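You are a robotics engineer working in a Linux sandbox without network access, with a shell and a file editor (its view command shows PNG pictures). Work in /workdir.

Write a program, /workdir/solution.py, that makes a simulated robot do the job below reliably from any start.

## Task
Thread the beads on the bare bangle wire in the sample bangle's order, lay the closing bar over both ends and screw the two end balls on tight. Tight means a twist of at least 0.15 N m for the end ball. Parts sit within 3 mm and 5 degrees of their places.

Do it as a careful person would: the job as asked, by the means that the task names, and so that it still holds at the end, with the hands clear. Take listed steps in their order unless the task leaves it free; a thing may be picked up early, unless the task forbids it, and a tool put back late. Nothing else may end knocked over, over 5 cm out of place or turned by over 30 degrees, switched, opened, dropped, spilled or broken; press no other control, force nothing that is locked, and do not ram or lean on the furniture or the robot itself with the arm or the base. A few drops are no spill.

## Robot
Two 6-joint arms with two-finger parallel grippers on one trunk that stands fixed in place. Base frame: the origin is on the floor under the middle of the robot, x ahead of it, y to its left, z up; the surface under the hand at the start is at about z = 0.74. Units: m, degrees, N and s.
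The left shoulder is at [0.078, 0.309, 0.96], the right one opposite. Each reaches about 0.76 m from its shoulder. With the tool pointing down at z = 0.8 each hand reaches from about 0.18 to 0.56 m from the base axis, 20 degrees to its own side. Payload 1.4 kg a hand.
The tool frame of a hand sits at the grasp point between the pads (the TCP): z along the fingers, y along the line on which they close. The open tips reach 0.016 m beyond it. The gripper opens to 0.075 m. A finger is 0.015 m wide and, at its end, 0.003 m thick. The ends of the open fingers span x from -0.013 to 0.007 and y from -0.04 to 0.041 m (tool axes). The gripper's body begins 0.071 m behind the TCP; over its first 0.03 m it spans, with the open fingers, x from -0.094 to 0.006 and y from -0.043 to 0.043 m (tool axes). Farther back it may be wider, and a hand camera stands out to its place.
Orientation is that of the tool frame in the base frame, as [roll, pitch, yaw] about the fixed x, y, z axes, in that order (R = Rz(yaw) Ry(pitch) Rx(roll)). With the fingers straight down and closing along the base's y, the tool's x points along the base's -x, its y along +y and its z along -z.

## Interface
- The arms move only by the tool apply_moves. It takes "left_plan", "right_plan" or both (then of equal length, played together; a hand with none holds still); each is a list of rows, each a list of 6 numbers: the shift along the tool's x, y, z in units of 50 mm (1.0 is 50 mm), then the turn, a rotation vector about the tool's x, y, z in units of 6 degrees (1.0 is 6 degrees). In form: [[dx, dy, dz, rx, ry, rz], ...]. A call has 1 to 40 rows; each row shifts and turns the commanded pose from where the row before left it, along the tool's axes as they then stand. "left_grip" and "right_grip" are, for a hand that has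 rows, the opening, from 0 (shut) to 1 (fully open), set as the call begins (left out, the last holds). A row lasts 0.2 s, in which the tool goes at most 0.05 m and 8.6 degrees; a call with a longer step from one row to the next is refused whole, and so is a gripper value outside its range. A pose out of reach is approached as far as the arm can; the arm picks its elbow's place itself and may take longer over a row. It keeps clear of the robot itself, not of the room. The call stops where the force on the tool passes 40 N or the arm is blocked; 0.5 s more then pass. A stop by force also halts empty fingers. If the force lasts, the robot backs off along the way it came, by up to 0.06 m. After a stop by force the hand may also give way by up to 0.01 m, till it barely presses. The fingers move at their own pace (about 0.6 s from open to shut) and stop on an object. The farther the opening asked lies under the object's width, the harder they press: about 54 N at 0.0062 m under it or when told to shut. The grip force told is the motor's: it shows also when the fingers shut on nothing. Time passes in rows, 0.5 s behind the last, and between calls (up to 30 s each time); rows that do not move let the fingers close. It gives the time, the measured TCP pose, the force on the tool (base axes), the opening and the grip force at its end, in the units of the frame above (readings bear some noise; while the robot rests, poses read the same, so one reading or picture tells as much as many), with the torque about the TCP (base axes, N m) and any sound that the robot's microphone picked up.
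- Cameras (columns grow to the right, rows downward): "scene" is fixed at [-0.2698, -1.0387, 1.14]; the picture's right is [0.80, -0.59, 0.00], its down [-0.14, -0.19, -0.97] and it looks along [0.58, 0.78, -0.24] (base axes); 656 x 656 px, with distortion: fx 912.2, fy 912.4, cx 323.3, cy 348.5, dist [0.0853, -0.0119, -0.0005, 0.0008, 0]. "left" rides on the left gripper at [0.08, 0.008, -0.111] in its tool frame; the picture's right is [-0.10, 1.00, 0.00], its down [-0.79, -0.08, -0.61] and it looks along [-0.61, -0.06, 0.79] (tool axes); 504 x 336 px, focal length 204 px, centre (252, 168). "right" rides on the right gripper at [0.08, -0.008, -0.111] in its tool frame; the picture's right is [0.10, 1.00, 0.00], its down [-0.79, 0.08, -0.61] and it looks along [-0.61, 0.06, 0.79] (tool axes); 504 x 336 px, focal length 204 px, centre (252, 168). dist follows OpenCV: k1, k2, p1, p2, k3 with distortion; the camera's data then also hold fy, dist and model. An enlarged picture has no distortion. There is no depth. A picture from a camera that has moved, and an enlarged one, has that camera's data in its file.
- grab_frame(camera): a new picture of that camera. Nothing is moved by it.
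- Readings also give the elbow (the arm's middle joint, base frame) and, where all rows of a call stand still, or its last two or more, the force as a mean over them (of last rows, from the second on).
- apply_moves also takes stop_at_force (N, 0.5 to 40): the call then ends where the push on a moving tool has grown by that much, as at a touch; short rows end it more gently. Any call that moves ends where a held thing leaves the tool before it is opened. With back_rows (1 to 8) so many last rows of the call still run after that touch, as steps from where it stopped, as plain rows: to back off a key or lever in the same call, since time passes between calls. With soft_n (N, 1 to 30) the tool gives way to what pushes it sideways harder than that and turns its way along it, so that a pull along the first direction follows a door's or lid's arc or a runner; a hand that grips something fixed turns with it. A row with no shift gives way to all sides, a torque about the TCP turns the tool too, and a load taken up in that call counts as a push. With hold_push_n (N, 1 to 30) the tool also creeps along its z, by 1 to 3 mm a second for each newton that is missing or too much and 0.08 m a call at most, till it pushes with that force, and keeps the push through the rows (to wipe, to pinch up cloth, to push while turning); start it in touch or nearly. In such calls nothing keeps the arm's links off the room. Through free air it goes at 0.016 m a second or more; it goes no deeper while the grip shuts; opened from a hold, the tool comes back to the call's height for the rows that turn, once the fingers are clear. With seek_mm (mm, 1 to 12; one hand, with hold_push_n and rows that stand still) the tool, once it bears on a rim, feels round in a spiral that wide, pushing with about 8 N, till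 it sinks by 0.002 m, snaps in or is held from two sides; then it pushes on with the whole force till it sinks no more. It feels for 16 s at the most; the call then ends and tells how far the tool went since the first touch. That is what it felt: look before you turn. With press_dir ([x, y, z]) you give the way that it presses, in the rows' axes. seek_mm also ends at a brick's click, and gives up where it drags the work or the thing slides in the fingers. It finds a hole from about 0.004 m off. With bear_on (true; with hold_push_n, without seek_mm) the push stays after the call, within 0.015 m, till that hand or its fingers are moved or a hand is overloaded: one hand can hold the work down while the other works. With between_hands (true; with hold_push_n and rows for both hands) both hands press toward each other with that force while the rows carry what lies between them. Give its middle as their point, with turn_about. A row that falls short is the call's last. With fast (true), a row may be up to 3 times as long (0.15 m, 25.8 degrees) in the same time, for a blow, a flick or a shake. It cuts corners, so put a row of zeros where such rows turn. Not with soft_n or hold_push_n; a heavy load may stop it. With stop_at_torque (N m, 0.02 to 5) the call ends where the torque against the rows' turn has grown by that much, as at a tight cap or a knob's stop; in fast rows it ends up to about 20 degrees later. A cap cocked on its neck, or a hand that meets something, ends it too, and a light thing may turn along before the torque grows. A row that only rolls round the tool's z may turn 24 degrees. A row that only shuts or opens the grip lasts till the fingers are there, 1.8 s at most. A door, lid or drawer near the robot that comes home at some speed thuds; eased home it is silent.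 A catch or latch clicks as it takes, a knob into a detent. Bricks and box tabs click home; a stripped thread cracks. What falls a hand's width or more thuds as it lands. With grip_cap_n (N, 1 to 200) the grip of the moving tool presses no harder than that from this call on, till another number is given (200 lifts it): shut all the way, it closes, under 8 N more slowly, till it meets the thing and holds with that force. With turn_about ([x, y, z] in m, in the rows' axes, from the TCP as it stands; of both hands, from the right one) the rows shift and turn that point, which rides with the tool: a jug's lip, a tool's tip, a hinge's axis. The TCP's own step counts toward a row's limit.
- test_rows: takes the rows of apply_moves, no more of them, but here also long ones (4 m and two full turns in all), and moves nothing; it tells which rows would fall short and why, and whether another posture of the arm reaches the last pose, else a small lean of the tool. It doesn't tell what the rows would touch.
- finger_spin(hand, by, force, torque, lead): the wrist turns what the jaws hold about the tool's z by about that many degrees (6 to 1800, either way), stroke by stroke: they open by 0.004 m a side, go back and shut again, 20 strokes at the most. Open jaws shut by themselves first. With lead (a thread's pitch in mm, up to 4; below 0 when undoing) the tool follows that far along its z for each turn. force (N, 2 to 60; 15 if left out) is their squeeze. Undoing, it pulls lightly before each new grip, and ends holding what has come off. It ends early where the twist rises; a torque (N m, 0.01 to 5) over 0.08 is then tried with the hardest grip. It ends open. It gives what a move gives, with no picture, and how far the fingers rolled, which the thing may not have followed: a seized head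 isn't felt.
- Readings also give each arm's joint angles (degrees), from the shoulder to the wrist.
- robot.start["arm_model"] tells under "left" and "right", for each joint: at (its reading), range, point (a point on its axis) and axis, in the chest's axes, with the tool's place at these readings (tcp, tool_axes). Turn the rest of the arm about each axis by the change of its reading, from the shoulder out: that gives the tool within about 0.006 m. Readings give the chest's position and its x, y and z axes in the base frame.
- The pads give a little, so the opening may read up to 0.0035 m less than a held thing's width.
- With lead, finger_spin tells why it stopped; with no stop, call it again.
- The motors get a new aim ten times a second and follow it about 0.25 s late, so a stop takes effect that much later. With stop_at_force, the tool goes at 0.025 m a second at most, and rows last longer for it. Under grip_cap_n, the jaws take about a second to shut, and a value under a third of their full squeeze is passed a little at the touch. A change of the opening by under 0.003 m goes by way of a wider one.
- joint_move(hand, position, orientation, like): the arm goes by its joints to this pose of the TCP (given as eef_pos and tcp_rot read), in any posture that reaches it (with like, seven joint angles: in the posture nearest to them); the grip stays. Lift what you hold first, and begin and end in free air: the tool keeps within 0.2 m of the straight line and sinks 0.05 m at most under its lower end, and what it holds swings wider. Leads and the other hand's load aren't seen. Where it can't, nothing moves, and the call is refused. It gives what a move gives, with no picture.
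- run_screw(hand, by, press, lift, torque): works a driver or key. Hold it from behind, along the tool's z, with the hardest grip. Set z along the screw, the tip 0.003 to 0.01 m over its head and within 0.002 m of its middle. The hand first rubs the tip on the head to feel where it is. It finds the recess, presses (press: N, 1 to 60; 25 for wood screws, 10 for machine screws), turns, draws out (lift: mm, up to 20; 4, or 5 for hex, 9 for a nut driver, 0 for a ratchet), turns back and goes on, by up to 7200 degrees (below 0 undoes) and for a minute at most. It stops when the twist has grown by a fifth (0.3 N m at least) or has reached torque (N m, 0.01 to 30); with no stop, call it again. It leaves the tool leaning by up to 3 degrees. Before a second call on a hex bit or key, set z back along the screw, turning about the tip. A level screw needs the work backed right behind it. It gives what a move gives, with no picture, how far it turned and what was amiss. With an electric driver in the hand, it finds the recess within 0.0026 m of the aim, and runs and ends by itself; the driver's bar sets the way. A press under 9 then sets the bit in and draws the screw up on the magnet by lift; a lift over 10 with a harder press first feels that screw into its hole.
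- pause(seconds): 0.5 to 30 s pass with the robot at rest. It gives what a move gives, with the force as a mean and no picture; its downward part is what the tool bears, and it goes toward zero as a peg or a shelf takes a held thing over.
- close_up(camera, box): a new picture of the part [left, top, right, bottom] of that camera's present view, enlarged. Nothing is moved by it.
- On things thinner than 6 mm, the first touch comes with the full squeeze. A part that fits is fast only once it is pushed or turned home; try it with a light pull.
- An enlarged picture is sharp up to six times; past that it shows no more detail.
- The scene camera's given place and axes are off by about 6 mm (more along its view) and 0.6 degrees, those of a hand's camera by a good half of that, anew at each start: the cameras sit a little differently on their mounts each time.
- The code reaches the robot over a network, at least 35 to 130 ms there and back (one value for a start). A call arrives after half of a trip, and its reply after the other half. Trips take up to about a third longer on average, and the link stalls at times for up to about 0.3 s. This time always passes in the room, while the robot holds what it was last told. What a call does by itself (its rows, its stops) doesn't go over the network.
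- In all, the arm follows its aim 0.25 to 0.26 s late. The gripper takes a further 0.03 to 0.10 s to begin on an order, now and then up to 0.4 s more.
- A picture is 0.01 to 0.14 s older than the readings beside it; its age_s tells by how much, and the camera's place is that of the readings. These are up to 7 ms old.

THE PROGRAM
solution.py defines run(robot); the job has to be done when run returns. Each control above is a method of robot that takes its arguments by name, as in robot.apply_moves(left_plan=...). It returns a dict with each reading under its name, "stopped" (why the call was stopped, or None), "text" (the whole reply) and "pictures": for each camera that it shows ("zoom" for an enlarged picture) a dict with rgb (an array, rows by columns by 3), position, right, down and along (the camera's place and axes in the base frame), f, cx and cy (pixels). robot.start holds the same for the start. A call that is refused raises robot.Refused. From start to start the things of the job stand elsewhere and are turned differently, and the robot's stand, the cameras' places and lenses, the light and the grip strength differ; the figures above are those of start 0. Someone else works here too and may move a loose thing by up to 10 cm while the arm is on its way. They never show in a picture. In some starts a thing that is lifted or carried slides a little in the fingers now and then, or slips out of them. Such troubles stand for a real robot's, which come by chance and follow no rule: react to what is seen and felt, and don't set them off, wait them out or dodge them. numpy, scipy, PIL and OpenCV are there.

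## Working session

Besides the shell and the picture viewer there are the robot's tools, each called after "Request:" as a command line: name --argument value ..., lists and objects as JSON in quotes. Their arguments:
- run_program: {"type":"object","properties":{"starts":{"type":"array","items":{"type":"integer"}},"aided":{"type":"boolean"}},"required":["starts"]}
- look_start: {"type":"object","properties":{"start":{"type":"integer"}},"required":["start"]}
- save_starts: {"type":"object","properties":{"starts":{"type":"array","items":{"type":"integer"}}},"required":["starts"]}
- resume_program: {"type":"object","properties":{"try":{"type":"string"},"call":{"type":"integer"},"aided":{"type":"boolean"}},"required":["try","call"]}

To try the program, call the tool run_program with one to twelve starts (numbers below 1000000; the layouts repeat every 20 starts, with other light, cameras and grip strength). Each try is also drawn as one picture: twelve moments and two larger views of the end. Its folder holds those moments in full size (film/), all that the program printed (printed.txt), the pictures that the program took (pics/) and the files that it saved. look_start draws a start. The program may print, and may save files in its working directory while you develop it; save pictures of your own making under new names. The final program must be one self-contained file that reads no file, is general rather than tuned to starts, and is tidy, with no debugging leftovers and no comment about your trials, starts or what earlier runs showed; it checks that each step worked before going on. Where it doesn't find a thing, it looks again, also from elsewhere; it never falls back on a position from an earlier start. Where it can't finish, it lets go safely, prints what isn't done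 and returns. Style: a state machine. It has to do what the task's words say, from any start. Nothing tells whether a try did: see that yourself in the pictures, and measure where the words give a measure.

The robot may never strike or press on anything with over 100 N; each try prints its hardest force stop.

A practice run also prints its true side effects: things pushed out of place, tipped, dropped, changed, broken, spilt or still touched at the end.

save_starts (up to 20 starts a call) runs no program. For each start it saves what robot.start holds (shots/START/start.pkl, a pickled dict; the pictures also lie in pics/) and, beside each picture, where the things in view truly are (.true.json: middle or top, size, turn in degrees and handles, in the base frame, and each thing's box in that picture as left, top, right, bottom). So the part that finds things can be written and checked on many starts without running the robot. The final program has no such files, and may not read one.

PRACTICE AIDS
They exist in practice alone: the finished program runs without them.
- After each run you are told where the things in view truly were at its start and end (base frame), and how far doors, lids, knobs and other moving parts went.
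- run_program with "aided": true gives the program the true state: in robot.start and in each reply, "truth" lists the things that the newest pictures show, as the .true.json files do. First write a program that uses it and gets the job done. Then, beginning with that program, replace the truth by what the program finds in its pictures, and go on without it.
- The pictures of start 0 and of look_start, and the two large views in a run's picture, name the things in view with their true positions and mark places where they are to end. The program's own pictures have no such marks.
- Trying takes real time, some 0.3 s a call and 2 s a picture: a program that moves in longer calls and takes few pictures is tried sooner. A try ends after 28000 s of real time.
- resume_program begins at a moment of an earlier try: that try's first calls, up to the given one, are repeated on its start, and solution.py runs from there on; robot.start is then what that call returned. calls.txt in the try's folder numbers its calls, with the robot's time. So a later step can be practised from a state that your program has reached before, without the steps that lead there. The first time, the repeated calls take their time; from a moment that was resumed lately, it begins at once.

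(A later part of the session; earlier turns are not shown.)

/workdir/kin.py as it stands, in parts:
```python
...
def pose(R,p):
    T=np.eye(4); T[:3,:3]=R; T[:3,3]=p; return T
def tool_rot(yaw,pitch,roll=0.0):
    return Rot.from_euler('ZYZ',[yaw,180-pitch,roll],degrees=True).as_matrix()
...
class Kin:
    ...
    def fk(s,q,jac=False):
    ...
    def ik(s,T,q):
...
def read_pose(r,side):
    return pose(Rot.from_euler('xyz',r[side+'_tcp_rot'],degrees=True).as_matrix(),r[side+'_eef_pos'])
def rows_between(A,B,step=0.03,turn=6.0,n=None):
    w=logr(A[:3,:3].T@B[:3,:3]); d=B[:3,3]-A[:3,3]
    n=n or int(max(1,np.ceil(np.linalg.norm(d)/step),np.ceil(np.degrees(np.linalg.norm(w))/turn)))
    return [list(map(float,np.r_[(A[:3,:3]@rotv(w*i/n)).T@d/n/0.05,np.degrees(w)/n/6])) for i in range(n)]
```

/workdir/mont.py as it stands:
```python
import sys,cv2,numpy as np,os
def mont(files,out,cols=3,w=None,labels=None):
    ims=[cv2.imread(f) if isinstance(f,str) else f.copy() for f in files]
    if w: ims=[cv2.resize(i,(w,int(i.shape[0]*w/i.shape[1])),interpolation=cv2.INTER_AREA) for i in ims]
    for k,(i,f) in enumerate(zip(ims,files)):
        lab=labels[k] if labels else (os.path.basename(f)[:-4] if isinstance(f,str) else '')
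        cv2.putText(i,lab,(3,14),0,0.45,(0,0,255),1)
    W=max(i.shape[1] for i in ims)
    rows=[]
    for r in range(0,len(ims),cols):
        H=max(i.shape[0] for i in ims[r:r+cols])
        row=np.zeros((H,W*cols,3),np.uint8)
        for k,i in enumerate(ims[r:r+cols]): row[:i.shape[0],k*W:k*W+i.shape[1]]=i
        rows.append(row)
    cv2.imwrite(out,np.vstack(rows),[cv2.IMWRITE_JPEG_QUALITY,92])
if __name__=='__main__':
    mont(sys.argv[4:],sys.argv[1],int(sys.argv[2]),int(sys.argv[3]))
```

Request:
run_program --starts '[3]' --aided true

```text
start 3: the program ran to its end; ended at 79 s after 77 calls; force stops 0; side effects: none; picture: runs/004_start3/film.png
truly, at the start (base frame, m): teal bead middle [0.566, -0.222, 0.753], turned -134.0 degrees; white bead middle [0.55, -0.026, 0.748], turned -3.0 degrees; pink bead middle [0.624, 0.532, 0.746], turned -139.0 degrees; yellow bead middle [0.656, 0.073, 0.746], turned 148.0 degrees; white bead middle [0.368, -0.022, 0.746], turned -83.0 degrees; purple bead middle [0.365, -0.064, 0.746], turned -26.0 degrees; teal bead middle [0.323, -0.113, 0.746], turned -31.0 degrees; white bead middle [0.514, 0.133, 0.753], turned -151.0 degrees; pink bead middle [0.383, 0.022, 0.746], turned 89.0 degrees; yellow bead middle [0.385, 0.307, 0.746], turned 96.0 degrees; white bead middle [0.445, -0.123, 0.753], turned 28.0 degrees; purple bead middle [0.613, 0.301, 0.753], turned -157.0 degrees; closing bar middle [0.488, 0.434, 0.758], turned -85.0 degrees; end ball middle [0.284, 0.125, 0.747], turned -132.0 degrees; end ball middle [0.56, -0.117, 0.754], turned -136.0 degrees; bare bangle wire middle [0.498, 0.05, 0.821], turned -90.0 degrees
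truly, at the end (base frame, m): teal bead middle [0.566, -0.222, 0.753], turned -134.0 degrees; white bead middle [0.55, -0.026, 0.748], turned -3.0 degrees; pink bead middle [0.624, 0.532, 0.746], turned -139.0 degrees; yellow bead middle [0.656, 0.073, 0.746], turned 148.0 degrees; white bead middle [0.368, -0.022, 0.746], turned -83.0 degrees; purple bead middle [0.365, -0.064, 0.746], turned -26.0 degrees; teal bead middle [0.323, -0.113, 0.746], turned -31.0 degrees; white bead middle [0.514, 0.133, 0.753], turned -151.0 degrees; pink bead middle [0.383, 0.022, 0.746], turned 89.0 degrees; yellow bead middle [0.385, 0.307, 0.746], turned 96.0 degrees; white bead middle [0.445, -0.123, 0.753], turned 28.0 degrees; purple bead middle [0.613, 0.301, 0.753], turned -157.0 degrees; closing bar middle [0.488, 0.434, 0.758], turned -85.0 degrees; end ball middle [0.284, 0.125, 0.747], turned -132.0 degrees; end ball middle [0.56, -0.117, 0.754], turned -136.0 degrees; bare bangle wire middle [0.498, 0.05, 0.821], turned -90.0 degrees
```

```bash
cd /workdir; ls . runs/004_start3; cat > an1.py <<'EOF'
import pickle,sys,glob
from kin import *
np.set_printoptions(precision=2,suppress=True,linewidth=200,floatmode='fixed',sign=' ')
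s,log=pickle.load(open(glob.glob(sys.argv[1]+'/**/log.pkl',recursive=True)[0],'rb'))
k=Kin(s,'left')
for tag,T,r,dt in log:
    q=np.radians(r['left_joint angles'])[J]; M=read_pose(r,'left')
    qc,e=k.ik(T,q); qm,e=k.ik(M,q)
    print(f'{tag[:18]:18s} {dt:.2f}',(M[:3,3]-T[:3,3])*1e3,np.degrees(qm-qc),'fk',(k.fk(q)[:3,3]-M[:3,3])*1e3,r['left_force'])
EOF
python3 an1.py runs/004_start3
```

```text
.:
kin.py
mont.py
pics
runs
shots
solution.py
start0
tmp

runs/004_start3:
calls.txt
film
film.png
log.pkl
pics
printed.txt
solution.py
big                0.96 [-0.10  1.90  1.80] [-0.23 -0.34  0.08  0.16  0.03  0.23] fk [ 0.22 -0.11  0.64] [5.7, -2.4, 3.2]
zero               0.40 [-0.10  2.10  1.60] [-0.25 -0.35  0.14  0.11  0.08  0.31] fk [ 0.14 -0.36  0.11] [0.1, 0.0, 0.1]
zero               0.38 [-0.10  2.10  1.60] [-0.25 -0.35  0.14  0.11  0.08  0.31] fk [ 0.14 -0.36  0.11] [0.9, -0.5, 1.7]
zero               0.38 [-0.10  2.10  1.60] [-0.25 -0.35  0.14  0.11  0.08  0.31] fk [ 0.14 -0.36  0.11] [0.4, 0.0, 1.8]
pause              1.97 [-0.20  2.00  1.40] [-0.23 -0.35  0.19  0.06  0.08  0.32] fk [-0.17  0.01 -0.27] [-0.5, -0.1, 0.5]
x+                 0.78 [-1.30  2.00  0.30] [-0.19 -0.36  0.39  0.07  0.01  0.19] fk [-0.23 -0.38  0.39] [-6.2, 1.7, -2.1]
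x+                 0.37 [-0.40  2.70  0.40] [-0.32 -0.33  0.36 -0.03 -0.01  0.16] fk [-0.02 -0.47 -0.20] [-5.6, 1.1, 0.6]
x+                 0.36 [-0.30  2.20  0.50] [-0.26 -0.27  0.26  0.01  0.02  0.21] fk [-0.36 -0.52 -0.34] [-10.3, 3.8, -2.8]
x+                 0.43 [-0.50  0.80  0.80] [-0.03 -0.37  0.39 -0.22  0.18  0.32] fk [ 0.27 -0.50  0.77] [-2.9, 0.2, -0.2]
x+                 0.36 [-0.40  0.70  0.90] [-0.03 -0.42  0.48 -0.36  0.18  0.33] fk [-0.29 -0.24  0.03] [-9.9, 3.9, -2.6]
x+                 0.43 [-0.90  0.00  0.20] [ 0.10 -0.35  0.51 -0.36  0.24  0.43] fk [ 0.38  0.04  0.38] [-2.5, 1.9, -0.4]
x+                 0.71 [-0.70 -0.30 -0.10] [ 0.12 -0.36  0.62 -0.57  0.26  0.45] fk [-0.07 -0.21  0.62] [-3.9, 0.5, -1.3]
x+                 0.35 [-0.30 -0.40  0.10] [ 0.10 -0.28  0.46 -0.49  0.19  0.35] fk [-0.06 -0.24  0.17] [-3.7, -0.2, -1.4]
x-                 0.42 [ 1.00 -0.50  0.30] [ 0.08 -0.02  0.06 -0.34  0.29  0.33] fk [ 0.03 -0.17 -0.46] [-0.6, -0.4, -0.5]
x-                 0.33 [ 1.50 -0.20 -1.10] [ 0.01  0.28 -0.10 -0.28  0.26  0.27] fk [ 0.23 -0.04  0.53] [1.5, -1.8, 1.1]
x-                 0.37 [ 0.80 -0.20 -3.10] [ 0.05  0.46  0.01 -0.27  0.23  0.21] fk [-0.10  0.22 -0.35] [3.9, -1.4, 1.3]
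x-                 0.33 [ 1.40  0.40 -2.50] [-0.07  0.51 -0.19 -0.12  0.17  0.11] fk [-0.38  0.13 -0.44] [2.2, -0.5, 0.4]
x-                 0.69 [ 0.60  1.00 -2.70] [-0.11  0.39 -0.00 -0.08  0.10 -0.01] fk [-0.04 -0.45 -0.00] [2.9, -0.3, 0.9]
x-                 0.33 [ 1.10  1.10 -1.90] [-0.20  0.36 -0.12 -0.04 -0.04 -0.09] fk [ 0.22 -0.22  0.26] [0.8, -1.0, 0.4]
x-                 0.36 [ 0.30  1.60 -2.00] [-0.22  0.25  0.03  0.03 -0.05 -0.10] fk [ 0.07 -0.57  0.00] [10.2, -5.1, 1.4]
x-                 0.32 [-0.10  1.40 -3.10] [-0.18  0.39  0.02  0.09 -0.08 -0.16] fk [ 0.21  0.42 -0.15] [2.5, 0.2, -0.3]
y+                 0.33 [ 0.30  0.70 -2.70] [-0.10  0.44 -0.10  0.06  0.01 -0.00] fk [ 0.20  0.36  0.18] [3.5, -1.6, -0.3]
y+                 0.32 [ 0.10  0.70 -2.10] [-0.07  0.37 -0.15  0.18  0.07  0.11] fk [-0.20 -0.36 -0.11] [9.4, -6.1, 0.7]
y+                 0.71 [ 0.40 -0.30 -2.50] [ 0.04  0.53 -0.27  0.14  0.13  0.21] fk [-0.16 -0.09  0.29] [2.9, -1.7, 1.4]
y+                 0.32 [ 0.10 -0.40 -2.80] [ 0.08  0.57 -0.29  0.22  0.15  0.23] fk [-0.18  0.08  0.18] [0.3, -0.8, 0.7]
y+                 0.32 [ 0.60 -0.60 -2.30] [ 0.09  0.59 -0.39  0.20  0.20  0.33] fk [ 0.01  0.22  0.40] [1.8, -1.7, -0.1]
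y+                 0.33 [ 0.20  0.30 -2.90] [-0.01  0.54 -0.22  0.18  0.16  0.24] fk [ 0.24 -0.01  0.16] [2.7, -0.8, 0.3]
y+                 0.33 [ 0.90 -0.20 -2.50] [ 0.01  0.62 -0.39  0.17  0.12  0.17] fk [-0.07 -0.26  0.48] [3.2, -1.0, 1.1]
y+                 0.34 [ 1.00  0.30 -1.90] [-0.02  0.57 -0.46  0.28  0.20  0.14] fk [ 0.23 -0.34  0.77] [2.9, -1.2, 0.0]
y-                 0.65 [ 0.40  0.90 -2.20] [-0.08  0.50 -0.32  0.32  0.13  0.01] fk [ 0.11  0.27 -0.23] [1.0, -0.7, 0.6]
y-                 0.33 [-0.10  1.80 -2.20] [-0.19  0.24  0.05  0.11  0.02 -0.17] fk [ 0.08 -0.55  0.49] [1.3, -0.4, 0.5]
y-                 0.33 [-0.60  2.00 -2.50] [-0.20  0.14  0.26  0.00 -0.04 -0.27] fk [ 0.28  0.05  0.79] [1.4, 0.4, 0.2]
y-                 0.33 [-1.20  2.20 -2.20] [-0.23 -0.01  0.38  0.02 -0.15 -0.30] fk [ 0.22 -0.18  0.49] [-0.1, -0.3, -0.6]
y-                 0.33 [-1.80  2.30 -2.10] [-0.25 -0.14  0.54  0.01 -0.27 -0.31] fk [ 0.10 -0.29 -0.33] [-0.5, 1.7, -0.3]
y-                 0.34 [-2.00  1.60 -1.90] [-0.15 -0.13  0.48  0.05 -0.21 -0.22] fk [-0.12 -0.24  0.04] [-1.7, 1.1, 0.8]
y-                 0.74 [-2.00  0.80 -0.70] [-0.08 -0.27  0.46  0.01 -0.29 -0.16] fk [ 0.22  0.40 -0.02] [-2.6, 1.2, -0.2]
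y-                 0.33 [-1.30  0.90  0.10] [-0.13 -0.34  0.43 -0.09 -0.26 -0.11] fk [ 0.24 -0.04  0.17] [-2.2, 2.9, -1.9]
z+                 0.33 [-0.70  0.50 -0.70] [-0.12 -0.23  0.51 -0.37 -0.31 -0.19] fk [ 0.41 -0.29  0.63] [-2.1, 1.0, -1.2]
z+                 0.31 [-0.60  0.00 -1.00] [-0.10 -0.23  0.61 -0.57 -0.41 -0.17] fk [ 0.46  0.14  0.29] [0.0, 0.5, -0.6]
z+                 0.32 [-0.60  0.00 -1.70] [-0.10 -0.13  0.60 -0.56 -0.40 -0.18] fk [ 0.24  0.23  0.21] [-0.3, 0.9, -1.4]
z+                 0.31 [-1.10  0.60 -2.50] [-0.14 -0.09  0.66 -0.47 -0.37 -0.12] fk [ 0.15 -0.10  0.09] [-2.0, 1.2, -2.2]
z+                 0.66 [ 0.20 -0.30 -0.40] [-0.07 -0.08  0.27 -0.38 -0.29 -0.15] fk [ 0.44  0.09 -0.04] [4.0, -2.1, 1.2]
z+                 0.41 [-0.30 -0.40 -1.90] [-0.03 -0.03  0.52 -0.58 -0.26 -0.11] fk [ 0.35 -0.15 -0.19] [4.5, -1.6, -0.8]
z+                 0.33 [ 0.20 -0.20 -2.30] [-0.11  0.14  0.34 -0.47 -0.36 -0.10] fk [ 0.34  0.03  0.45] [-1.2, 0.3, -0.7]
z+                 0.34 [-0.80  0.10 -3.60] [-0.10  0.13  0.59 -0.51 -0.40 -0.18] fk [ 0.04 -0.21 -0.18] [2.8, -0.7, -1.5]
z-                 0.33 [-0.70  0.30 -2.30] [-0.12  0.08  0.35 -0.23 -0.36 -0.11] fk [ 0.14  0.02  0.02] [0.5, 0.2, -0.9]
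z-                 0.33 [-0.70  0.30 -0.80] [-0.12  0.03  0.08  0.10 -0.36 -0.11] fk [ 0.14  0.02  0.02] [0.6, 0.9, 0.4]
z-                 0.69 [-0.70 -0.10  0.30] [-0.08  0.03 -0.17  0.35 -0.39 -0.16] fk [-0.12  0.02 -0.01] [2.1, 0.4, 1.3]
z-                 0.32 [-0.80  0.30  0.30] [-0.13 -0.03 -0.10  0.33 -0.41 -0.20] fk [ 0.03 -0.72  0.33] [1.6, -0.6, 0.6]
z-                 0.32 [-0.30  0.50  1.00] [-0.17 -0.06 -0.19  0.35 -0.39 -0.15] fk [ 0.07 -0.32  0.40] [1.4, -0.9, 0.9]
z-                 0.33 [-0.80  0.40  1.30] [-0.13 -0.16 -0.12  0.38 -0.36 -0.12] fk [-0.00  0.03  0.16] [-1.6, 1.2, 0.9]
z-                 0.32 [-0.20  0.30  2.10] [-0.16 -0.23 -0.14  0.28 -0.38 -0.13] fk [-0.01 -0.13  0.28] [2.0, -1.1, 2.1]
z-                 0.33 [-0.90 -0.50  2.30] [ 0.03 -0.31 -0.08  0.29 -0.18  0.03] fk [ 0.24  0.27  0.28] [7.6, -2.4, 3.0]
mid[0, 0, 0.03]    1.06 [-0.70 -0.10 -4.90] [-0.07  0.31  0.57 -0.48 -0.33 -0.06] fk [-0.03 -0.10 -0.41] [-1.8, 0.7, -3.1]
zero               0.35 [-0.60  0.10 -5.20] [-0.10  0.32  0.62 -0.54 -0.34 -0.09] fk [ 0.24 -0.47  0.03] [0.1, 0.1, -1.7]
mid[0, 0, -0.03]   0.74 [-0.40  0.10  3.20] [-0.12 -0.38 -0.16  0.35 -0.36 -0.10] fk [ 0.54  0.15  0.69] [-0.1, 0.3, 0.6]
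zero               0.38 [-0.40  0.10  3.30] [-0.12 -0.38 -0.18  0.37 -0.36 -0.10] fk [ 0.54  0.15  0.59] [1.3, 0.0, 1.5]
mid[0, 0.03, 0]    1.05 [-0.80  0.10 -2.90] [ 0.07  0.36  0.04  0.09  0.17  0.21] fk [-0.50 -0.69 -0.00] [4.1, -1.8, 1.3]
zero               0.32 [-0.80  0.10 -3.10] [ 0.07  0.44 -0.06  0.21  0.18  0.21] fk [-0.50 -0.69  0.20] [2.5, -0.9, -0.1]
mid[0, -0.03, 0]   0.67 [ 0.20  0.50  0.90] [-0.18 -0.28  0.27 -0.29 -0.34 -0.24] fk [ 0.20 -0.52  0.39] [-9.2, 5.1, -3.5]
zero               0.31 [ 0.20  0.60  1.20] [-0.19 -0.38  0.37 -0.39 -0.35 -0.25] fk [ 0.11  0.26  0.24] [-1.7, 2.0, -0.6]
mid[-0.03, 0, 0]   1.03 [-0.10  1.40 -1.60] [-0.30  0.32 -0.19  0.37 -0.40 -0.34] fk [ 0.04  0.33 -0.34] [2.7, -1.1, 1.2]
zero               0.36 [-0.30  1.10 -1.70] [-0.29  0.31 -0.16  0.34 -0.50 -0.33] fk [-0.07 -0.02 -0.24] [1.6, 1.1, 0.9]
mid[0.03, 0, 0]    0.76 [-0.60 -0.30  1.40] [ 0.10 -0.47  0.45 -0.38  0.15  0.26] fk [ 0.16  0.47 -0.11] [-2.7, 0.7, 0.1]
zero               0.31 [-0.60 -0.30  1.50] [ 0.10 -0.48  0.43 -0.36  0.15  0.26] fk [ 0.16  0.47 -0.21] [-2.0, 0.7, 0.8]
fast[0, 0, 0.03]   0.83 [-0.50 -0.10 -4.70] [ 0.07  0.43  0.33 -0.26  0.14  0.23] fk [ 0.43  0.10  0.11] [-1.6, 0.6, -3.2]
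zero               0.34 [-0.40 -0.20 -4.80] [ 0.08  0.46  0.31 -0.28  0.14  0.24] fk [ 0.33  0.20  0.21] [0.2, -0.1, -1.8]
fast[0, 0, -0.03]  0.44 [-0.10 -1.10  3.90] [ 0.22 -0.33 -0.36  0.38  0.31  0.36] fk [ 0.59 -0.08  0.41] [0.4, -0.4, 3.0]
zero               0.35 [-0.30 -0.20  3.20] [ 0.11 -0.34 -0.22  0.35  0.25  0.27] fk [ 0.31  0.17  0.68] [-0.7, -1.2, 1.7]
fast[0, 0.03, 0]   0.37 [-1.00  0.40 -3.40] [ 0.06  0.55 -0.20  0.43  0.23  0.28] fk [-0.01 -0.30  0.22] [6.0, -2.1, 1.8]
zero               0.32 [-1.10  0.40 -3.70] [ 0.07  0.54 -0.12  0.36  0.29  0.38] fk [ 0.14 -0.01 -0.20] [3.1, -1.2, -0.8]
fast[0, -0.03, 0]  0.79 [-0.00 -0.80  2.30] [ 0.01 -0.34  0.07 -0.12 -0.25 -0.08] fk [ 0.33  0.12  0.58] [-5.0, 2.9, -0.2]
zero               0.44 [-0.00 -0.80  2.50] [ 0.01 -0.43  0.17 -0.24 -0.25 -0.08] fk [ 0.24 -0.07  0.38] [-1.8, 1.5, -0.3]
fast[-0.03, 0, 0]  0.40 [ 0.70 -0.10 -1.50] [-0.14  0.60 -0.58  0.47 -0.33 -0.20] fk [-0.03  0.12 -0.10] [4.1, -1.6, 1.3]
zero               0.34 [ 0.70  0.00 -1.60] [-0.20  0.60 -0.55  0.44 -0.46 -0.26] fk [-0.16 -0.24 -0.00] [2.3, -0.1, 0.4]
fast[0.03, 0, 0]   0.46 [-0.50 -0.10  1.10] [ 0.06 -0.38  0.36 -0.28  0.13  0.23] fk [-0.06  0.00  0.19] [-4.8, 2.8, -2.0]
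zero               0.35 [-0.10 -0.40  1.20] [ 0.08 -0.36  0.34 -0.38  0.14  0.24] fk [ 0.30 -0.04  0.08] [-3.1, 0.4, -0.4]
```

```bash
cd /workdir && cat kin.py > solution.py; cat >> solution.py <<'EOF'
import pickle,time
def run(robot):
    s=robot.start; log=[]
    cmd={a:read_pose(s,a) for a in ('left','right')}
    last={}
    def go(a,T,grip=None,**kw):
        args={a+'_plan':rows_between(cmd[a],T,**kw)}
        if grip is not None: args[a+'_grip']=grip
        r=robot.apply_moves(**args); cmd[a]=T.copy()
        r.pop('truth',None); last[a]=r
        if r['stopped']: print(r['stopped'])
    def snap(a,box,tag):
        r=robot.close_up(camera=a,box=box); p=r['pictures']['zoom']
        log.append((a,tag,cmd[a].copy(),last[a],p,r.get('truth')))
    for a,sg in (('left',1),('right',-1)):
        go(a,pose(tool_rot(sg*10,0),[0.3,sg*0.38,1.0]))
    for a,sg in (('left',1),('right',-1)):
        k=0
        for yaw,pitch,roll,p in [(0,0,0,[.31,.3,1.0]),(0,28,0,[.42,.3,1.04]),(-35,5,0,[.3,.15,1.0]),(-30,30,0,[.40,.12,1.02]),
              (-30,30,0,[.42,.12,.92]),(-10,10,50,[.42,.2,.98]),(-10,10,-50,[.42,.2,.98]),(-60,30,0,[.45,.3,.98]),(10,30,0,[.35,.1,.98]),
              (-25,35,0,[.55,.15,.97]),(-40,45,0,[.35,.2,.9]),(-80,25,0,[.55,.35,.98])]:
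            go(a,pose(tool_rot(sg*yaw,pitch,sg*roll),np.array(p)*[1,sg,1]))
            snap(a,[0,0,252,168],('view',k)); snap(a,[252,0,504,168],('view',k)); k+=1
        go(a,pose(tool_rot(0,0),[0.27,sg*0.33,0.95]))
        for g in (1,0.6,0.4,0.2,0.0):
            go(a,cmd[a],grip=g,n=5)
            snap(a,[168,100,336,212],('finger3',g))
            snap(a,[210,126,294,182],('finger6',g))
        go(a,pose(tool_rot(sg*10,0),[0.3,sg*0.38,1.0]),grip=1)
    pickle.dump((s,log),open('log.pkl','wb'))
EOF
python3 mont.py tmp/a.jpg 5 400 $(for i in $(seq 0 19); do echo shots/$i/pics/000_left.png; done)
```

```text
(no output)
```

Request:
run_program --starts '[3,16]' --aided true

```text
start 3: the program ran to its end; ended at 96 s after 108 calls; force stops 0; side effects: none; picture: runs/005_start3/film.png
truly, at the start (base frame, m): teal bead middle [0.566, -0.222, 0.753], turned -134.0 degrees; white bead middle [0.55, -0.026, 0.748], turned -3.0 degrees; pink bead middle [0.624, 0.532, 0.746], turned -139.0 degrees; yellow bead middle [0.656, 0.073, 0.746], turned 148.0 degrees; white bead middle [0.368, -0.022, 0.746], turned -83.0 degrees; purple bead middle [0.365, -0.064, 0.746], turned -26.0 degrees; teal bead middle [0.323, -0.113, 0.746], turned -31.0 degrees; white bead middle [0.514, 0.133, 0.753], turned -151.0 degrees; pink bead middle [0.383, 0.022, 0.746], turned 89.0 degrees; yellow bead middle [0.385, 0.307, 0.746], turned 96.0 degrees; white bead middle [0.445, -0.123, 0.753], turned 28.0 degrees; purple bead middle [0.613, 0.301, 0.753], turned -157.0 degrees; closing bar middle [0.488, 0.434, 0.758], turned -85.0 degrees; end ball middle [0.284, 0.125, 0.747], turned -132.0 degrees; end ball middle [0.56, -0.117, 0.754], turned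 -136.0 degrees; bare bangle wire middle [0.498, 0.05, 0.821], turned -90.0 degrees
truly, at the end (base frame, m): teal bead middle [0.566, -0.222, 0.753], turned -134.0 degrees; white bead middle [0.55, -0.026, 0.748], turned -3.0 degrees; pink bead middle [0.624, 0.532, 0.746], turned -139.0 degrees; yellow bead middle [0.656, 0.073, 0.746], turned 148.0 degrees; white bead middle [0.368, -0.022, 0.746], turned -83.0 degrees; purple bead middle [0.365, -0.064, 0.746], turned -26.0 degrees; teal bead middle [0.323, -0.113, 0.746], turned -31.0 degrees; white bead middle [0.514, 0.133, 0.753], turned -151.0 degrees; pink bead middle [0.383, 0.022, 0.746], turned 89.0 degrees; yellow bead middle [0.385, 0.307, 0.746], turned 96.0 degrees; white bead middle [0.445, -0.123, 0.753], turned 28.0 degrees; purple bead middle [0.613, 0.301, 0.753], turned -157.0 degrees; closing bar middle [0.488, 0.434, 0.758], turned -85.0 degrees; end ball middle [0.284, 0.125, 0.747], turned -132.0 degrees; end ball middle [0.56, -0.117, 0.754], turned -136.0 degrees; small parts board middle [0.488, 0.434, 0.748], turned -85.0 degrees

start 16: the program ran to its end; ended at 88 s after 108 calls; force stops 0; side effects: none; picture: runs/005_start16/film.png
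truly, at the start (base frame, m): teal bead middle [0.354, -0.058, 0.746], turned 9.0 degrees; white bead middle [0.44, -0.255, 0.748], turned 168.0 degrees; pink bead middle [0.32, 0.416, 0.746], turned -76.0 degrees; yellow bead middle [0.632, 0.044, 0.746], turned -128.0 degrees; white bead middle [0.29, -0.088, 0.746], turned -87.0 degrees; purple bead middle [0.549, 0.252, 0.753], turned -145.0 degrees; teal bead middle [0.378, -0.144, 0.746], turned -174.0 degrees; white bead middle [0.64, 0.184, 0.746], turned 1.0 degrees; pink bead middle [0.402, 0.332, 0.748], turned -107.0 degrees; yellow bead middle [0.409, 0.382, 0.746], turned -73.0 degrees; white bead middle [0.541, -0.245, 0.753], turned 131.0 degrees; purple bead middle [0.684, 0.359, 0.746], turned 138.0 degrees; closing bar middle [0.549, 0.474, 0.758], turned -96.0 degrees; end ball middle [0.284, 0.128, 0.747], turned -77.0 degrees; end ball middle [0.633, -0.064, 0.747], turned 111.0 degrees; blue bead middle [0.501, 0.277, 0.753], turned -90.0 degrees
truly, at the end (base frame, m): teal bead middle [0.354, -0.058, 0.746], turned 9.0 degrees; white bead middle [0.44, -0.255, 0.748], turned 168.0 degrees; pink bead middle [0.32, 0.416, 0.746], turned -76.0 degrees; yellow bead middle [0.632, 0.044, 0.746], turned -128.0 degrees; white bead middle [0.29, -0.088, 0.746], turned -87.0 degrees; purple bead middle [0.549, 0.252, 0.753], turned -145.0 degrees; teal bead middle [0.378, -0.144, 0.746], turned -174.0 degrees; white bead middle [0.64, 0.184, 0.746], turned 1.0 degrees; pink bead middle [0.402, 0.332, 0.748], turned -107.0 degrees; yellow bead middle [0.409, 0.382, 0.746], turned -73.0 degrees; white bead middle [0.541, -0.245, 0.753], turned 131.0 degrees; purple bead middle [0.684, 0.359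, 0.746], turned 138.0 degrees; closing bar middle [0.549, 0.474, 0.758], turned -96.0 degrees; end ball middle [0.284, 0.128, 0.747], turned -77.0 degrees; end ball middle [0.633, -0.064, 0.747], turned 111.0 degrees; blue bead middle [0.501, 0.277, 0.753], turned -90.0 degrees
```

View /workdir/tmp/a.jpg

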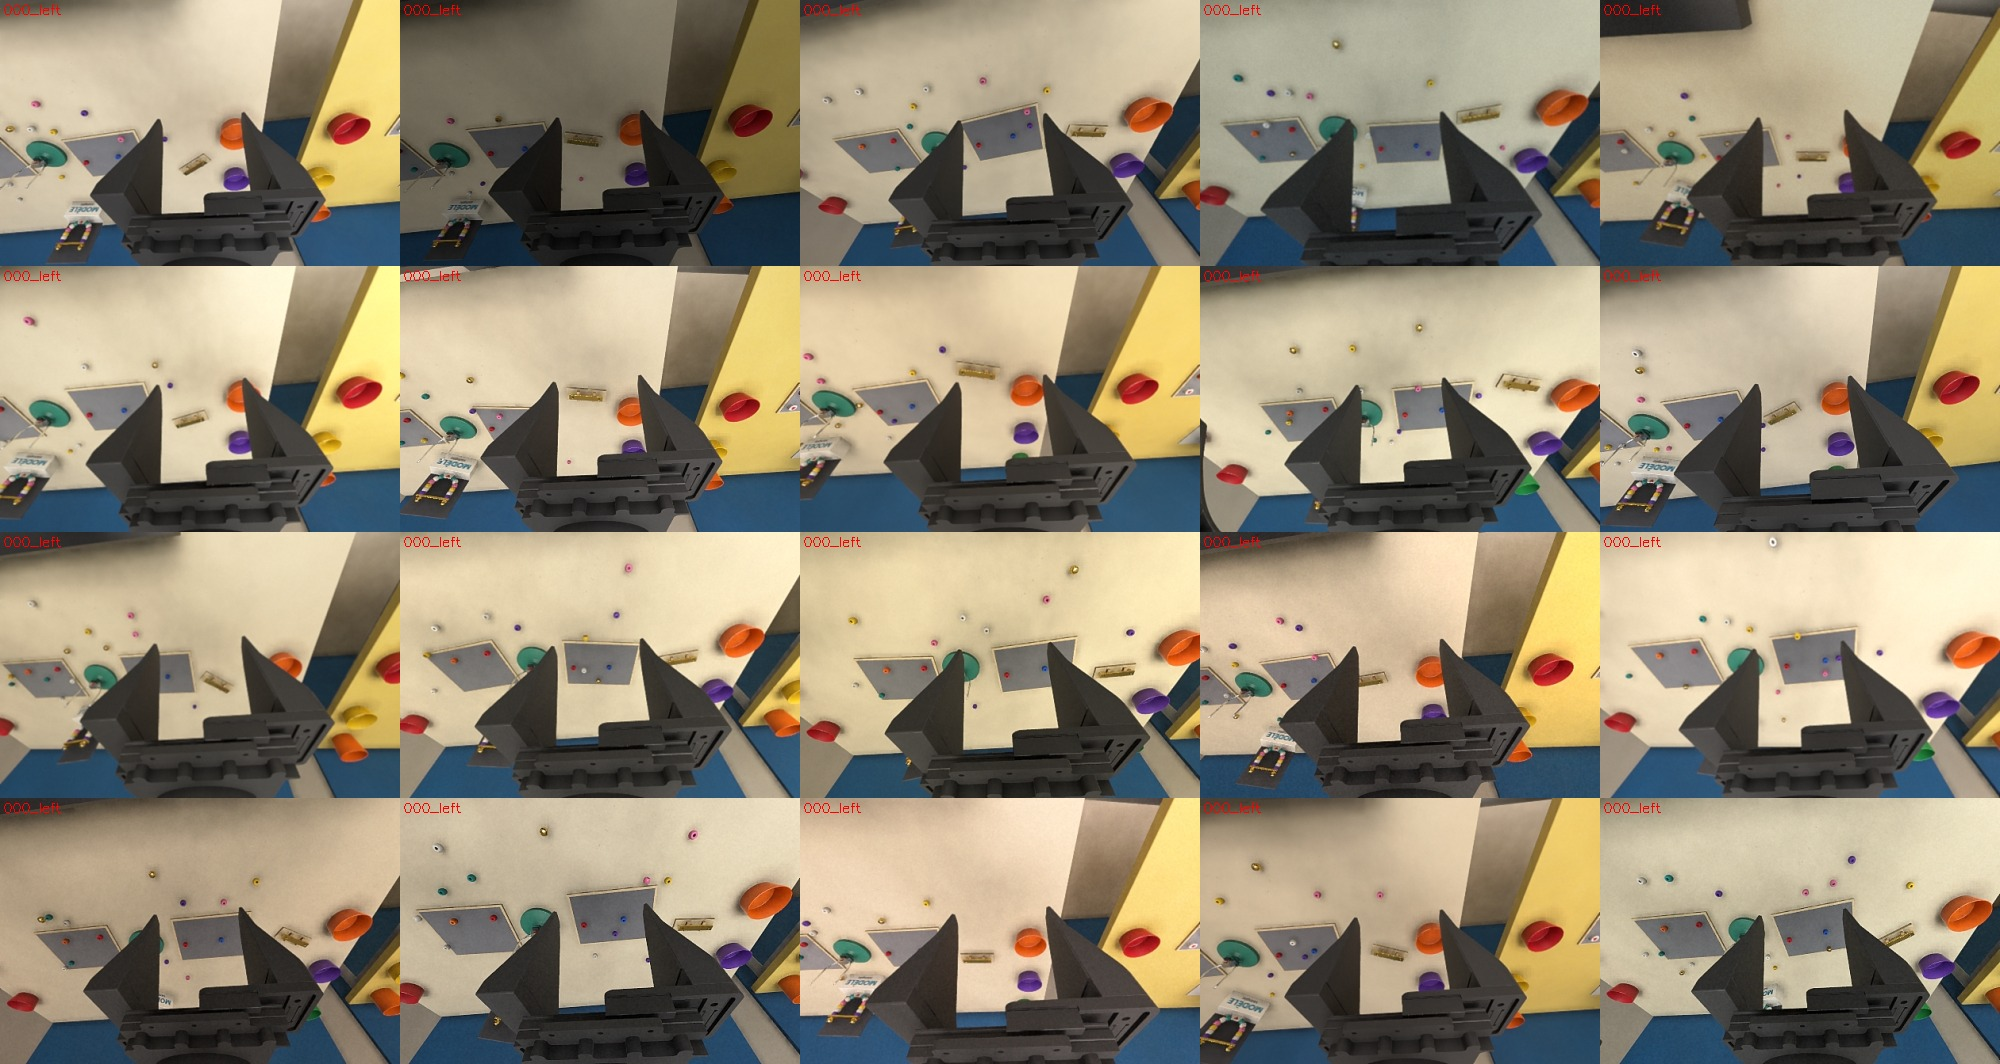

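```bash
cd /workdir; python3 -c "
import pickle,numpy as np
from mont import mont
s,log=pickle.load(open('runs/005_start3/log.pkl','rb'))
L=[l for l in log if l[0]=='left']
sel=[0,1,2,3,6,7,8,9,24,29,31,33]
mont([np.ascontiguousarray(L[i][4]['rgb'][:,:,::-1]) for i in sel],'tmp/a.jpg',4,labels=[str(L[i][1]) for i in sel])
names={}
for st in (3,16):
  s,log=pickle.load(open(f'runs/005_start{st}/log.pkl','rb'))
  for l in log:
    for t in l[5]:
        if not any(c in t['name'] for c in ('teal','white','pink','yellow','purple')): names[(st,t['name'],tuple(t['centre']))]=t
for k,v in names.items(): print(k[0],v)
"
```

```text
3 {'name': 'closing bar', 'centre': [0.488, 0.434, 0.758], 'size': [0.092, 0.016, 0.005], 'yaw': -85.0, 'tilt': 0, 'foot_top_z': [0.756, 0.761]}
3 {'name': 'end ball', 'centre': [0.284, 0.125, 0.747], 'size': [0.016, 0.016, 0.015], 'yaw': -132.0, 'tilt': 0, 'foot_top_z': [0.74, 0.755]}
3 {'name': 'end ball', 'centre': [0.56, -0.117, 0.754], 'size': [0.016, 0.016, 0.015], 'yaw': -136.0, 'tilt': 0, 'foot_top_z': [0.747, 0.762]}
3 {'name': 'small parts board', 'centre': [0.488, 0.434, 0.748], 'size': [0.11, 0.04, 0.016], 'yaw': -85.0, 'tilt': 0, 'foot_top_z': [0.74, 0.756]}
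3 {'name': 'blue bead', 'centre': [0.574, 0.265, 0.753], 'size': [0.016, 0.016, 0.012], 'yaw': -94.0, 'tilt': 0, 'foot_top_z': [0.747, 0.759]}
3 {'name': 'bare bangle wire', 'centre': [0.498, 0.05, 0.821], 'size': [0.076, 0.014, 0.092], 'yaw': -90.0, 'tilt': 0, 'foot_top_z': [0.775, 0.867]}
3 {'name': 'orange bead', 'centre': [0.47, -0.174, 0.753], 'size': [0.016, 0.016, 0.012], 'yaw': -91.0, 'tilt': 0, 'foot_top_z': [0.747, 0.759]}
3 {'name': 'red bead', 'centre': [0.469, -0.068, 0.753], 'size': [0.016, 0.016, 0.012], 'yaw': -91.0, 'tilt': 0, 'foot_top_z': [0.747, 0.759]}
3 {'name': 'beading board', 'centre': [0.519, -0.148, 0.743], 'size': [0.22, 0.17, 0.007], 'yaw': -91.0, 'tilt': 0, 'foot_top_z': [0.74, 0.747]}
16 {'name': 'closing bar', 'centre': [0.549, 0.474, 0.758], 'size': [0.092, 0.016, 0.005], 'yaw': -96.0, 'tilt': 0, 'foot_top_z': [0.756, 0.761]}
16 {'name': 'end ball', 'centre': [0.284, 0.128, 0.747], 'size': [0.016, 0.016, 0.015], 'yaw': -77.0, 'tilt': 0, 'foot_top_z': [0.74, 0.755]}
16 {'name': 'end ball', 'centre': [0.633, -0.064, 0.747], 'size': [0.016, 0.016, 0.015], 'yaw': 111.0, 'tilt': 0, 'foot_top_z': [0.74, 0.755]}
16 {'name': 'blue bead', 'centre': [0.501, 0.277, 0.753], 'size': [0.016, 0.016, 0.012], 'yaw': -90.0, 'tilt': 0, 'foot_top_z': [0.747, 0.759]}
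16 {'name': 'bare bangle wire', 'centre': [0.498, 0.05, 0.821], 'size': [0.076, 0.014, 0.092], 'yaw': -90.0, 'tilt': 0, 'foot_top_z': [0.775, 0.867]}
16 {'name': 'red bead', 'centre': [0.508, 0.169, 0.753], 'size': [0.016, 0.016, 0.012], 'yaw': -90.0, 'tilt': 0, 'foot_top_z': [0.747, 0.759]}
16 {'name': 'orange bead', 'centre': [0.456, -0.165, 0.753], 'size': [0.016, 0.016, 0.012], 'yaw': -92.0, 'tilt': 0, 'foot_top_z': [0.747, 0.759]}
16 {'name': 'red bead', 'centre': [0.457, -0.059, 0.753], 'size': [0.016, 0.016, 0.012], 'yaw': -92.0, 'tilt': 0, 'foot_top_z': [0.747, 0.759]}
16 {'name': 'beading board', 'centre': [0.506, -0.14, 0.743], 'size': [0.22, 0.17, 0.007], 'yaw': -92.0, 'tilt': 0, 'foot_top_z': [0.74, 0.747]}
```

View /workdir/tmp/a.jpg

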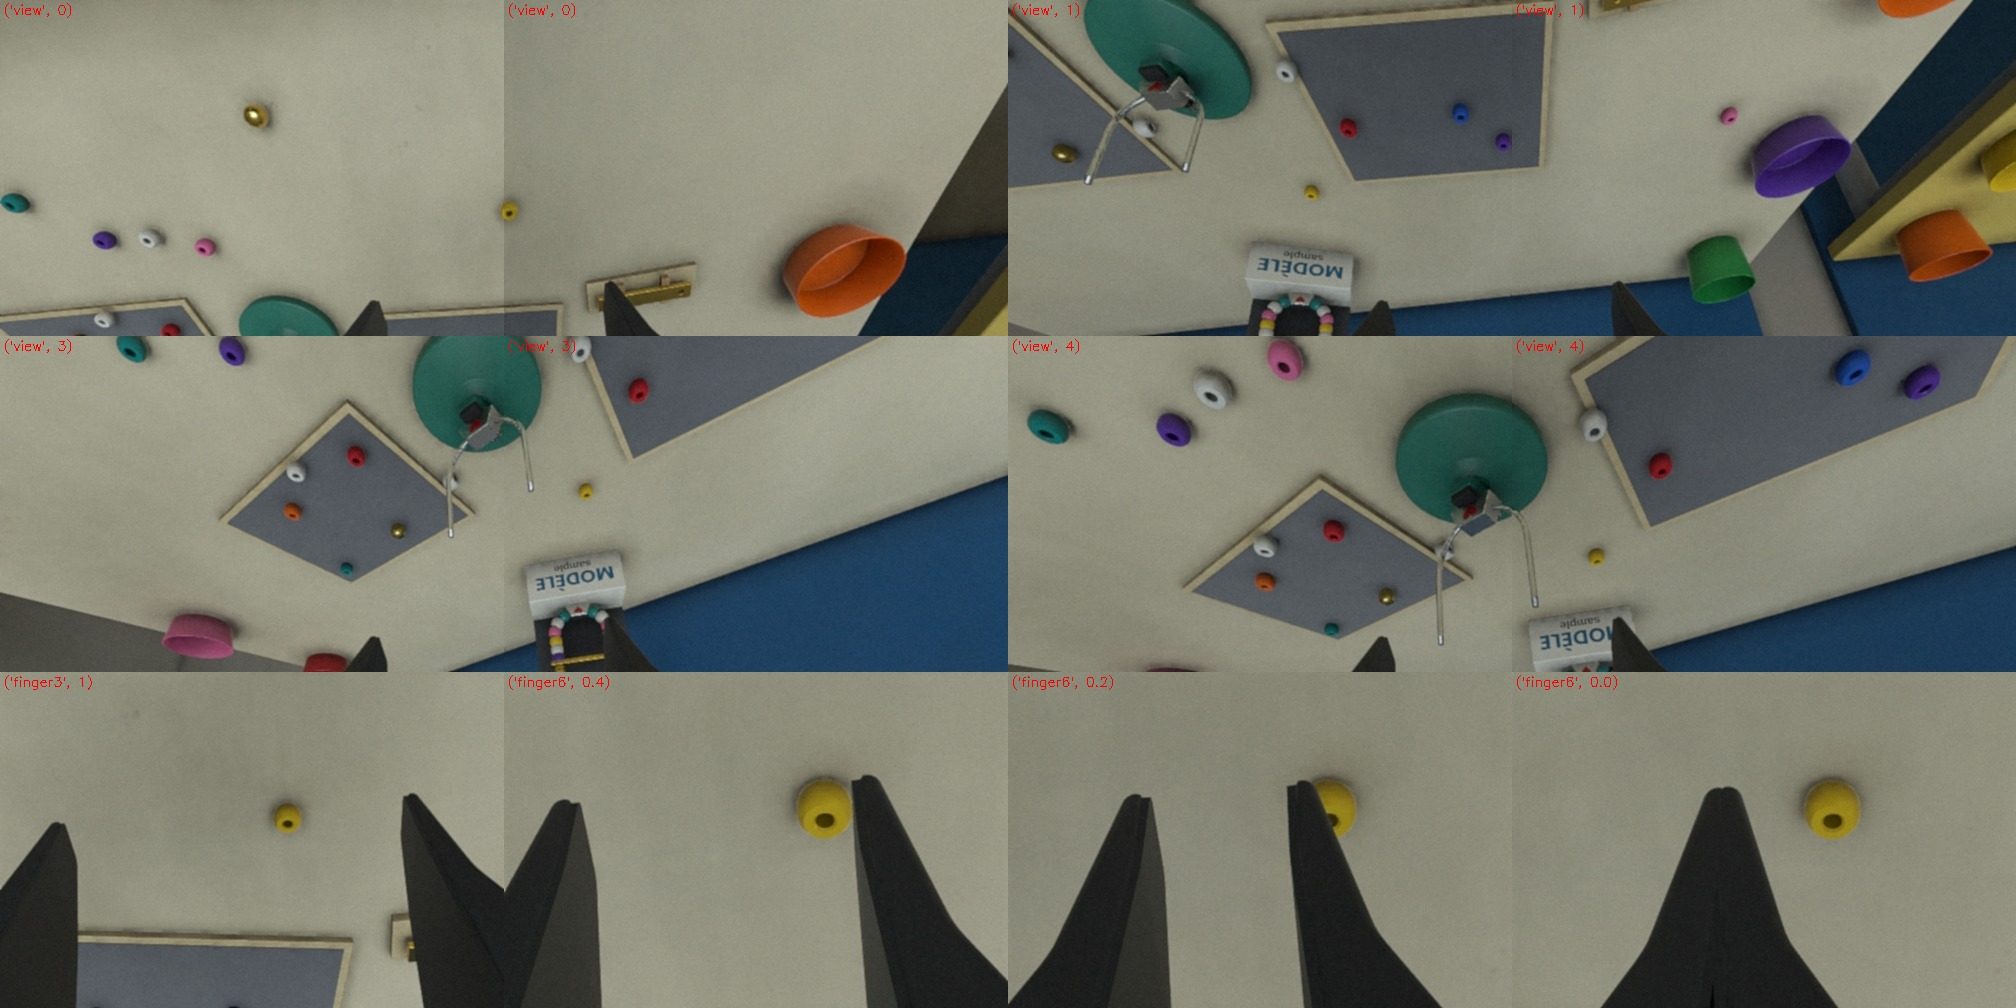

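```bash
cd /workdir && cat > vis.py <<'EOF'
import numpy as np, cv2
from kin import *
def unit(v): 
    v=np.asarray(v,float); return v/np.linalg.norm(v,axis=-1,keepdims=True)
def cam_pose(p):
    return pose(Rot.from_matrix(np.array([p['right'],p['down'],p['along']]).T).as_matrix(),p['position'])
class View:
    def __init__(s,rgb,f,cx,cy,T):
        s.rgb,s.f,s.c,s.T=rgb,f,np.array([cx,cy]),T
    @property
    def eye(s): return s.T[:3,3]
    def project(s,X):
        d=(np.asarray(X)-s.eye)@s.T[:3,:3]
        return s.c+s.f*d[...,:2]/np.maximum(d[...,2:],1e-6)
    def ray(s,uv):
        n=(np.asarray(uv,float)-s.c)/s.f
        return unit(np.concatenate([n,np.ones(n.shape[:-1]+(1,))],-1))@s.T[:3,:3].T
    def on_plane(s,uv,z):
        d=s.ray(uv); return s.eye+d*((z-s.eye[2])/np.minimum(d[...,2:],-1e-3))
    def facing(s,X,mm_px,half,up=(0,0,1)):
        z=unit(X-s.eye); x=unit(np.cross(z,np.array(up)+[1e-3,0,0])); R=np.array([x,np.cross(z,x),z]).T
        f=np.linalg.norm(X-s.eye)*1000/mm_px
        K=np.array([[s.f,0,s.c[0]],[0,s.f,s.c[1]],[0,0,1]]); K2=np.array([[f,0,half],[0,f,half],[0,0,1]])
        H=K@s.T[:3,:3].T@R@np.linalg.inv(K2)
        src=s.rgb if s.f<1.3*f else cv2.GaussianBlur(s.rgb,(0,0),0.45*s.f/f)
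        im=cv2.warpPerspective(src,H,(2*half+1,2*half+1),flags=cv2.INTER_CUBIC|cv2.WARP_INVERSE_MAP,borderMode=cv2.BORDER_REPLICATE)
        return View(im,f,half,half,pose(R,s.eye))
def view_of(p,T=None): return View(p['rgb'],p['f'],p['cx']-0.5,p['cy']-0.5,cam_pose(p) if T is None else T)
def tones(rgb,blur=0.7):
    L=np.log(cv2.GaussianBlur(rgb.astype(np.float32),(0,0),blur)+12)
    return np.dstack([L.mean(2),2*(L[...,0]-L[...,1]),2*(L[...,2]-L[...,:2].mean(2))])
def sample(img,uv):
    uv=np.asarray(uv,np.float32)
    return cv2.remap(img,uv[...,0],uv[...,1],cv2.INTER_LINEAR,borderMode=cv2.BORDER_REPLICATE)
def round_spots(v,z=0.749,step=2,floor=0.07):
    h,w=v.rgb.shape[:2]
    uv=np.stack(np.meshgrid(np.arange(0,w,step),np.arange(0,h,step)),-1).astype(float)
    X=v.on_plane(uv,z); d=unit(X-v.eye)
    e1=unit(np.cross(d,v.T[:3,1])); e2=np.cross(d,e1)
    a=(v.project(X+0.008*e1)-uv); b=(v.project(X+0.008*e2)-uv)
    F=tones(v.rgb); D=[]
    for t in np.arange(20)*np.pi/10:
        o=a*np.cos(t)+b*np.sin(t)
        D.append(np.linalg.norm(sample(F,uv+0.7*o)-sample(F,uv+1.25*o),axis=-1))
    S=np.sort(np.array(D),0)[2:9].mean(0)
    S[(X[...,0]>0.92)|(X[...,0]<0.17)|(np.abs(X[...,1])>0.75)]=0
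    k=2*int(max(1,np.median(np.linalg.norm(a,axis=-1))/step))+1
    ys,xs=np.nonzero((S>floor)&(S==cv2.dilate(S,np.ones((k,k),np.uint8))))
    o=np.argsort(-S[ys,xs])
    return [(X[ys[i],xs[i]],S[ys[i],xs[i]]) for i in o]
def fit_ball(v,X):
    p=v.facing(X,0.25,56); F=tones(p.rgb,1.0)
    th=np.arange(72)*np.pi/36; dirs=np.c_[np.cos(th),np.sin(th)]
    c=p.c.astype(float); r=32.0
    for span in (10,4):
        rs=r+np.arange(-span,span+0.01,0.5)
        P=c+dirs[:,None]*rs[None,:,None]
        G=np.linalg.norm(sample(F,P+dirs[:,None])-sample(F,P-dirs[:,None]),axis=-1)
        i=G.argmax(1); E=c+dirs*rs[i][:,None]; ok=(i>0)&(i<len(rs)-1)
        A=np.c_[dirs,np.ones(72)]
        for sc in (4,2,1.5,1,1,1):
            res=np.linalg.norm(E-c,axis=1)-r; w=ok/(1+(res/sc)**2)+1e-6
            dx=np.linalg.lstsq(A*w[:,None],res*w,rcond=None)[0]; c=c+dx[:2]; r+=dx[2]
    good=(ok&(np.abs(res)<1.5)).mean()
    return p.ray(c),r/32,good,p,c,r
EOF
cat > an2.py <<'EOF'
import pickle,sys,time
from vis import *
from mont import mont
s,log=pickle.load(open(f'runs/005_start3/log.pkl','rb'))
L=[l for l in log if l[1][0]=='view']
ims=[]
for l in L[0:4]+L[6:10]+L[24:28]:
    v=view_of(l[4]); im=np.ascontiguousarray(v.rgb[:,:,::-1]); t=time.time()
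    sp=round_spots(v); t1=time.time()
    for X,sc in sp:
        d,rr,g,_,_,_=fit_ball(v,X); u=v.project(v.eye+d).astype(int)
        ok=g>0.55 and 0.85<rr<1.2
        cv2.circle(im,tuple(u),2,(0,255,0) if ok else (0,0,255),-1)
        if g>0.45: cv2.putText(im,f'{sc:.2f} {rr:.2f} {g:.2f}',tuple(u+[8,-8]),0,0.35,(0,0,0),1)
    print(t1-t,time.time()-t1,len(sp)); ims.append(im)
mont(ims,'tmp/a.jpg',4)
EOF
python3 an2.py
```

```text
0.1175687313079834 0.11182570457458496 30
0.09261655807495117 0.09874820709228516 37
0.08913278579711914 0.20577526092529297 76
0.08935928344726562 0.23940587043762207 80
0.07116961479187012 0.11459064483642578 52
0.07215309143066406 0.10254073143005371 46
0.08332276344299316 0.06915497779846191 33
0.07001852989196777 0.08477926254272461 34
0.07320570945739746 0.02271556854248047 11
0.0869455337524414 0.06332659721374512 30
0.06870770454406738 0.09043121337890625 36
0.06898188591003418 0.14884495735168457 65
```

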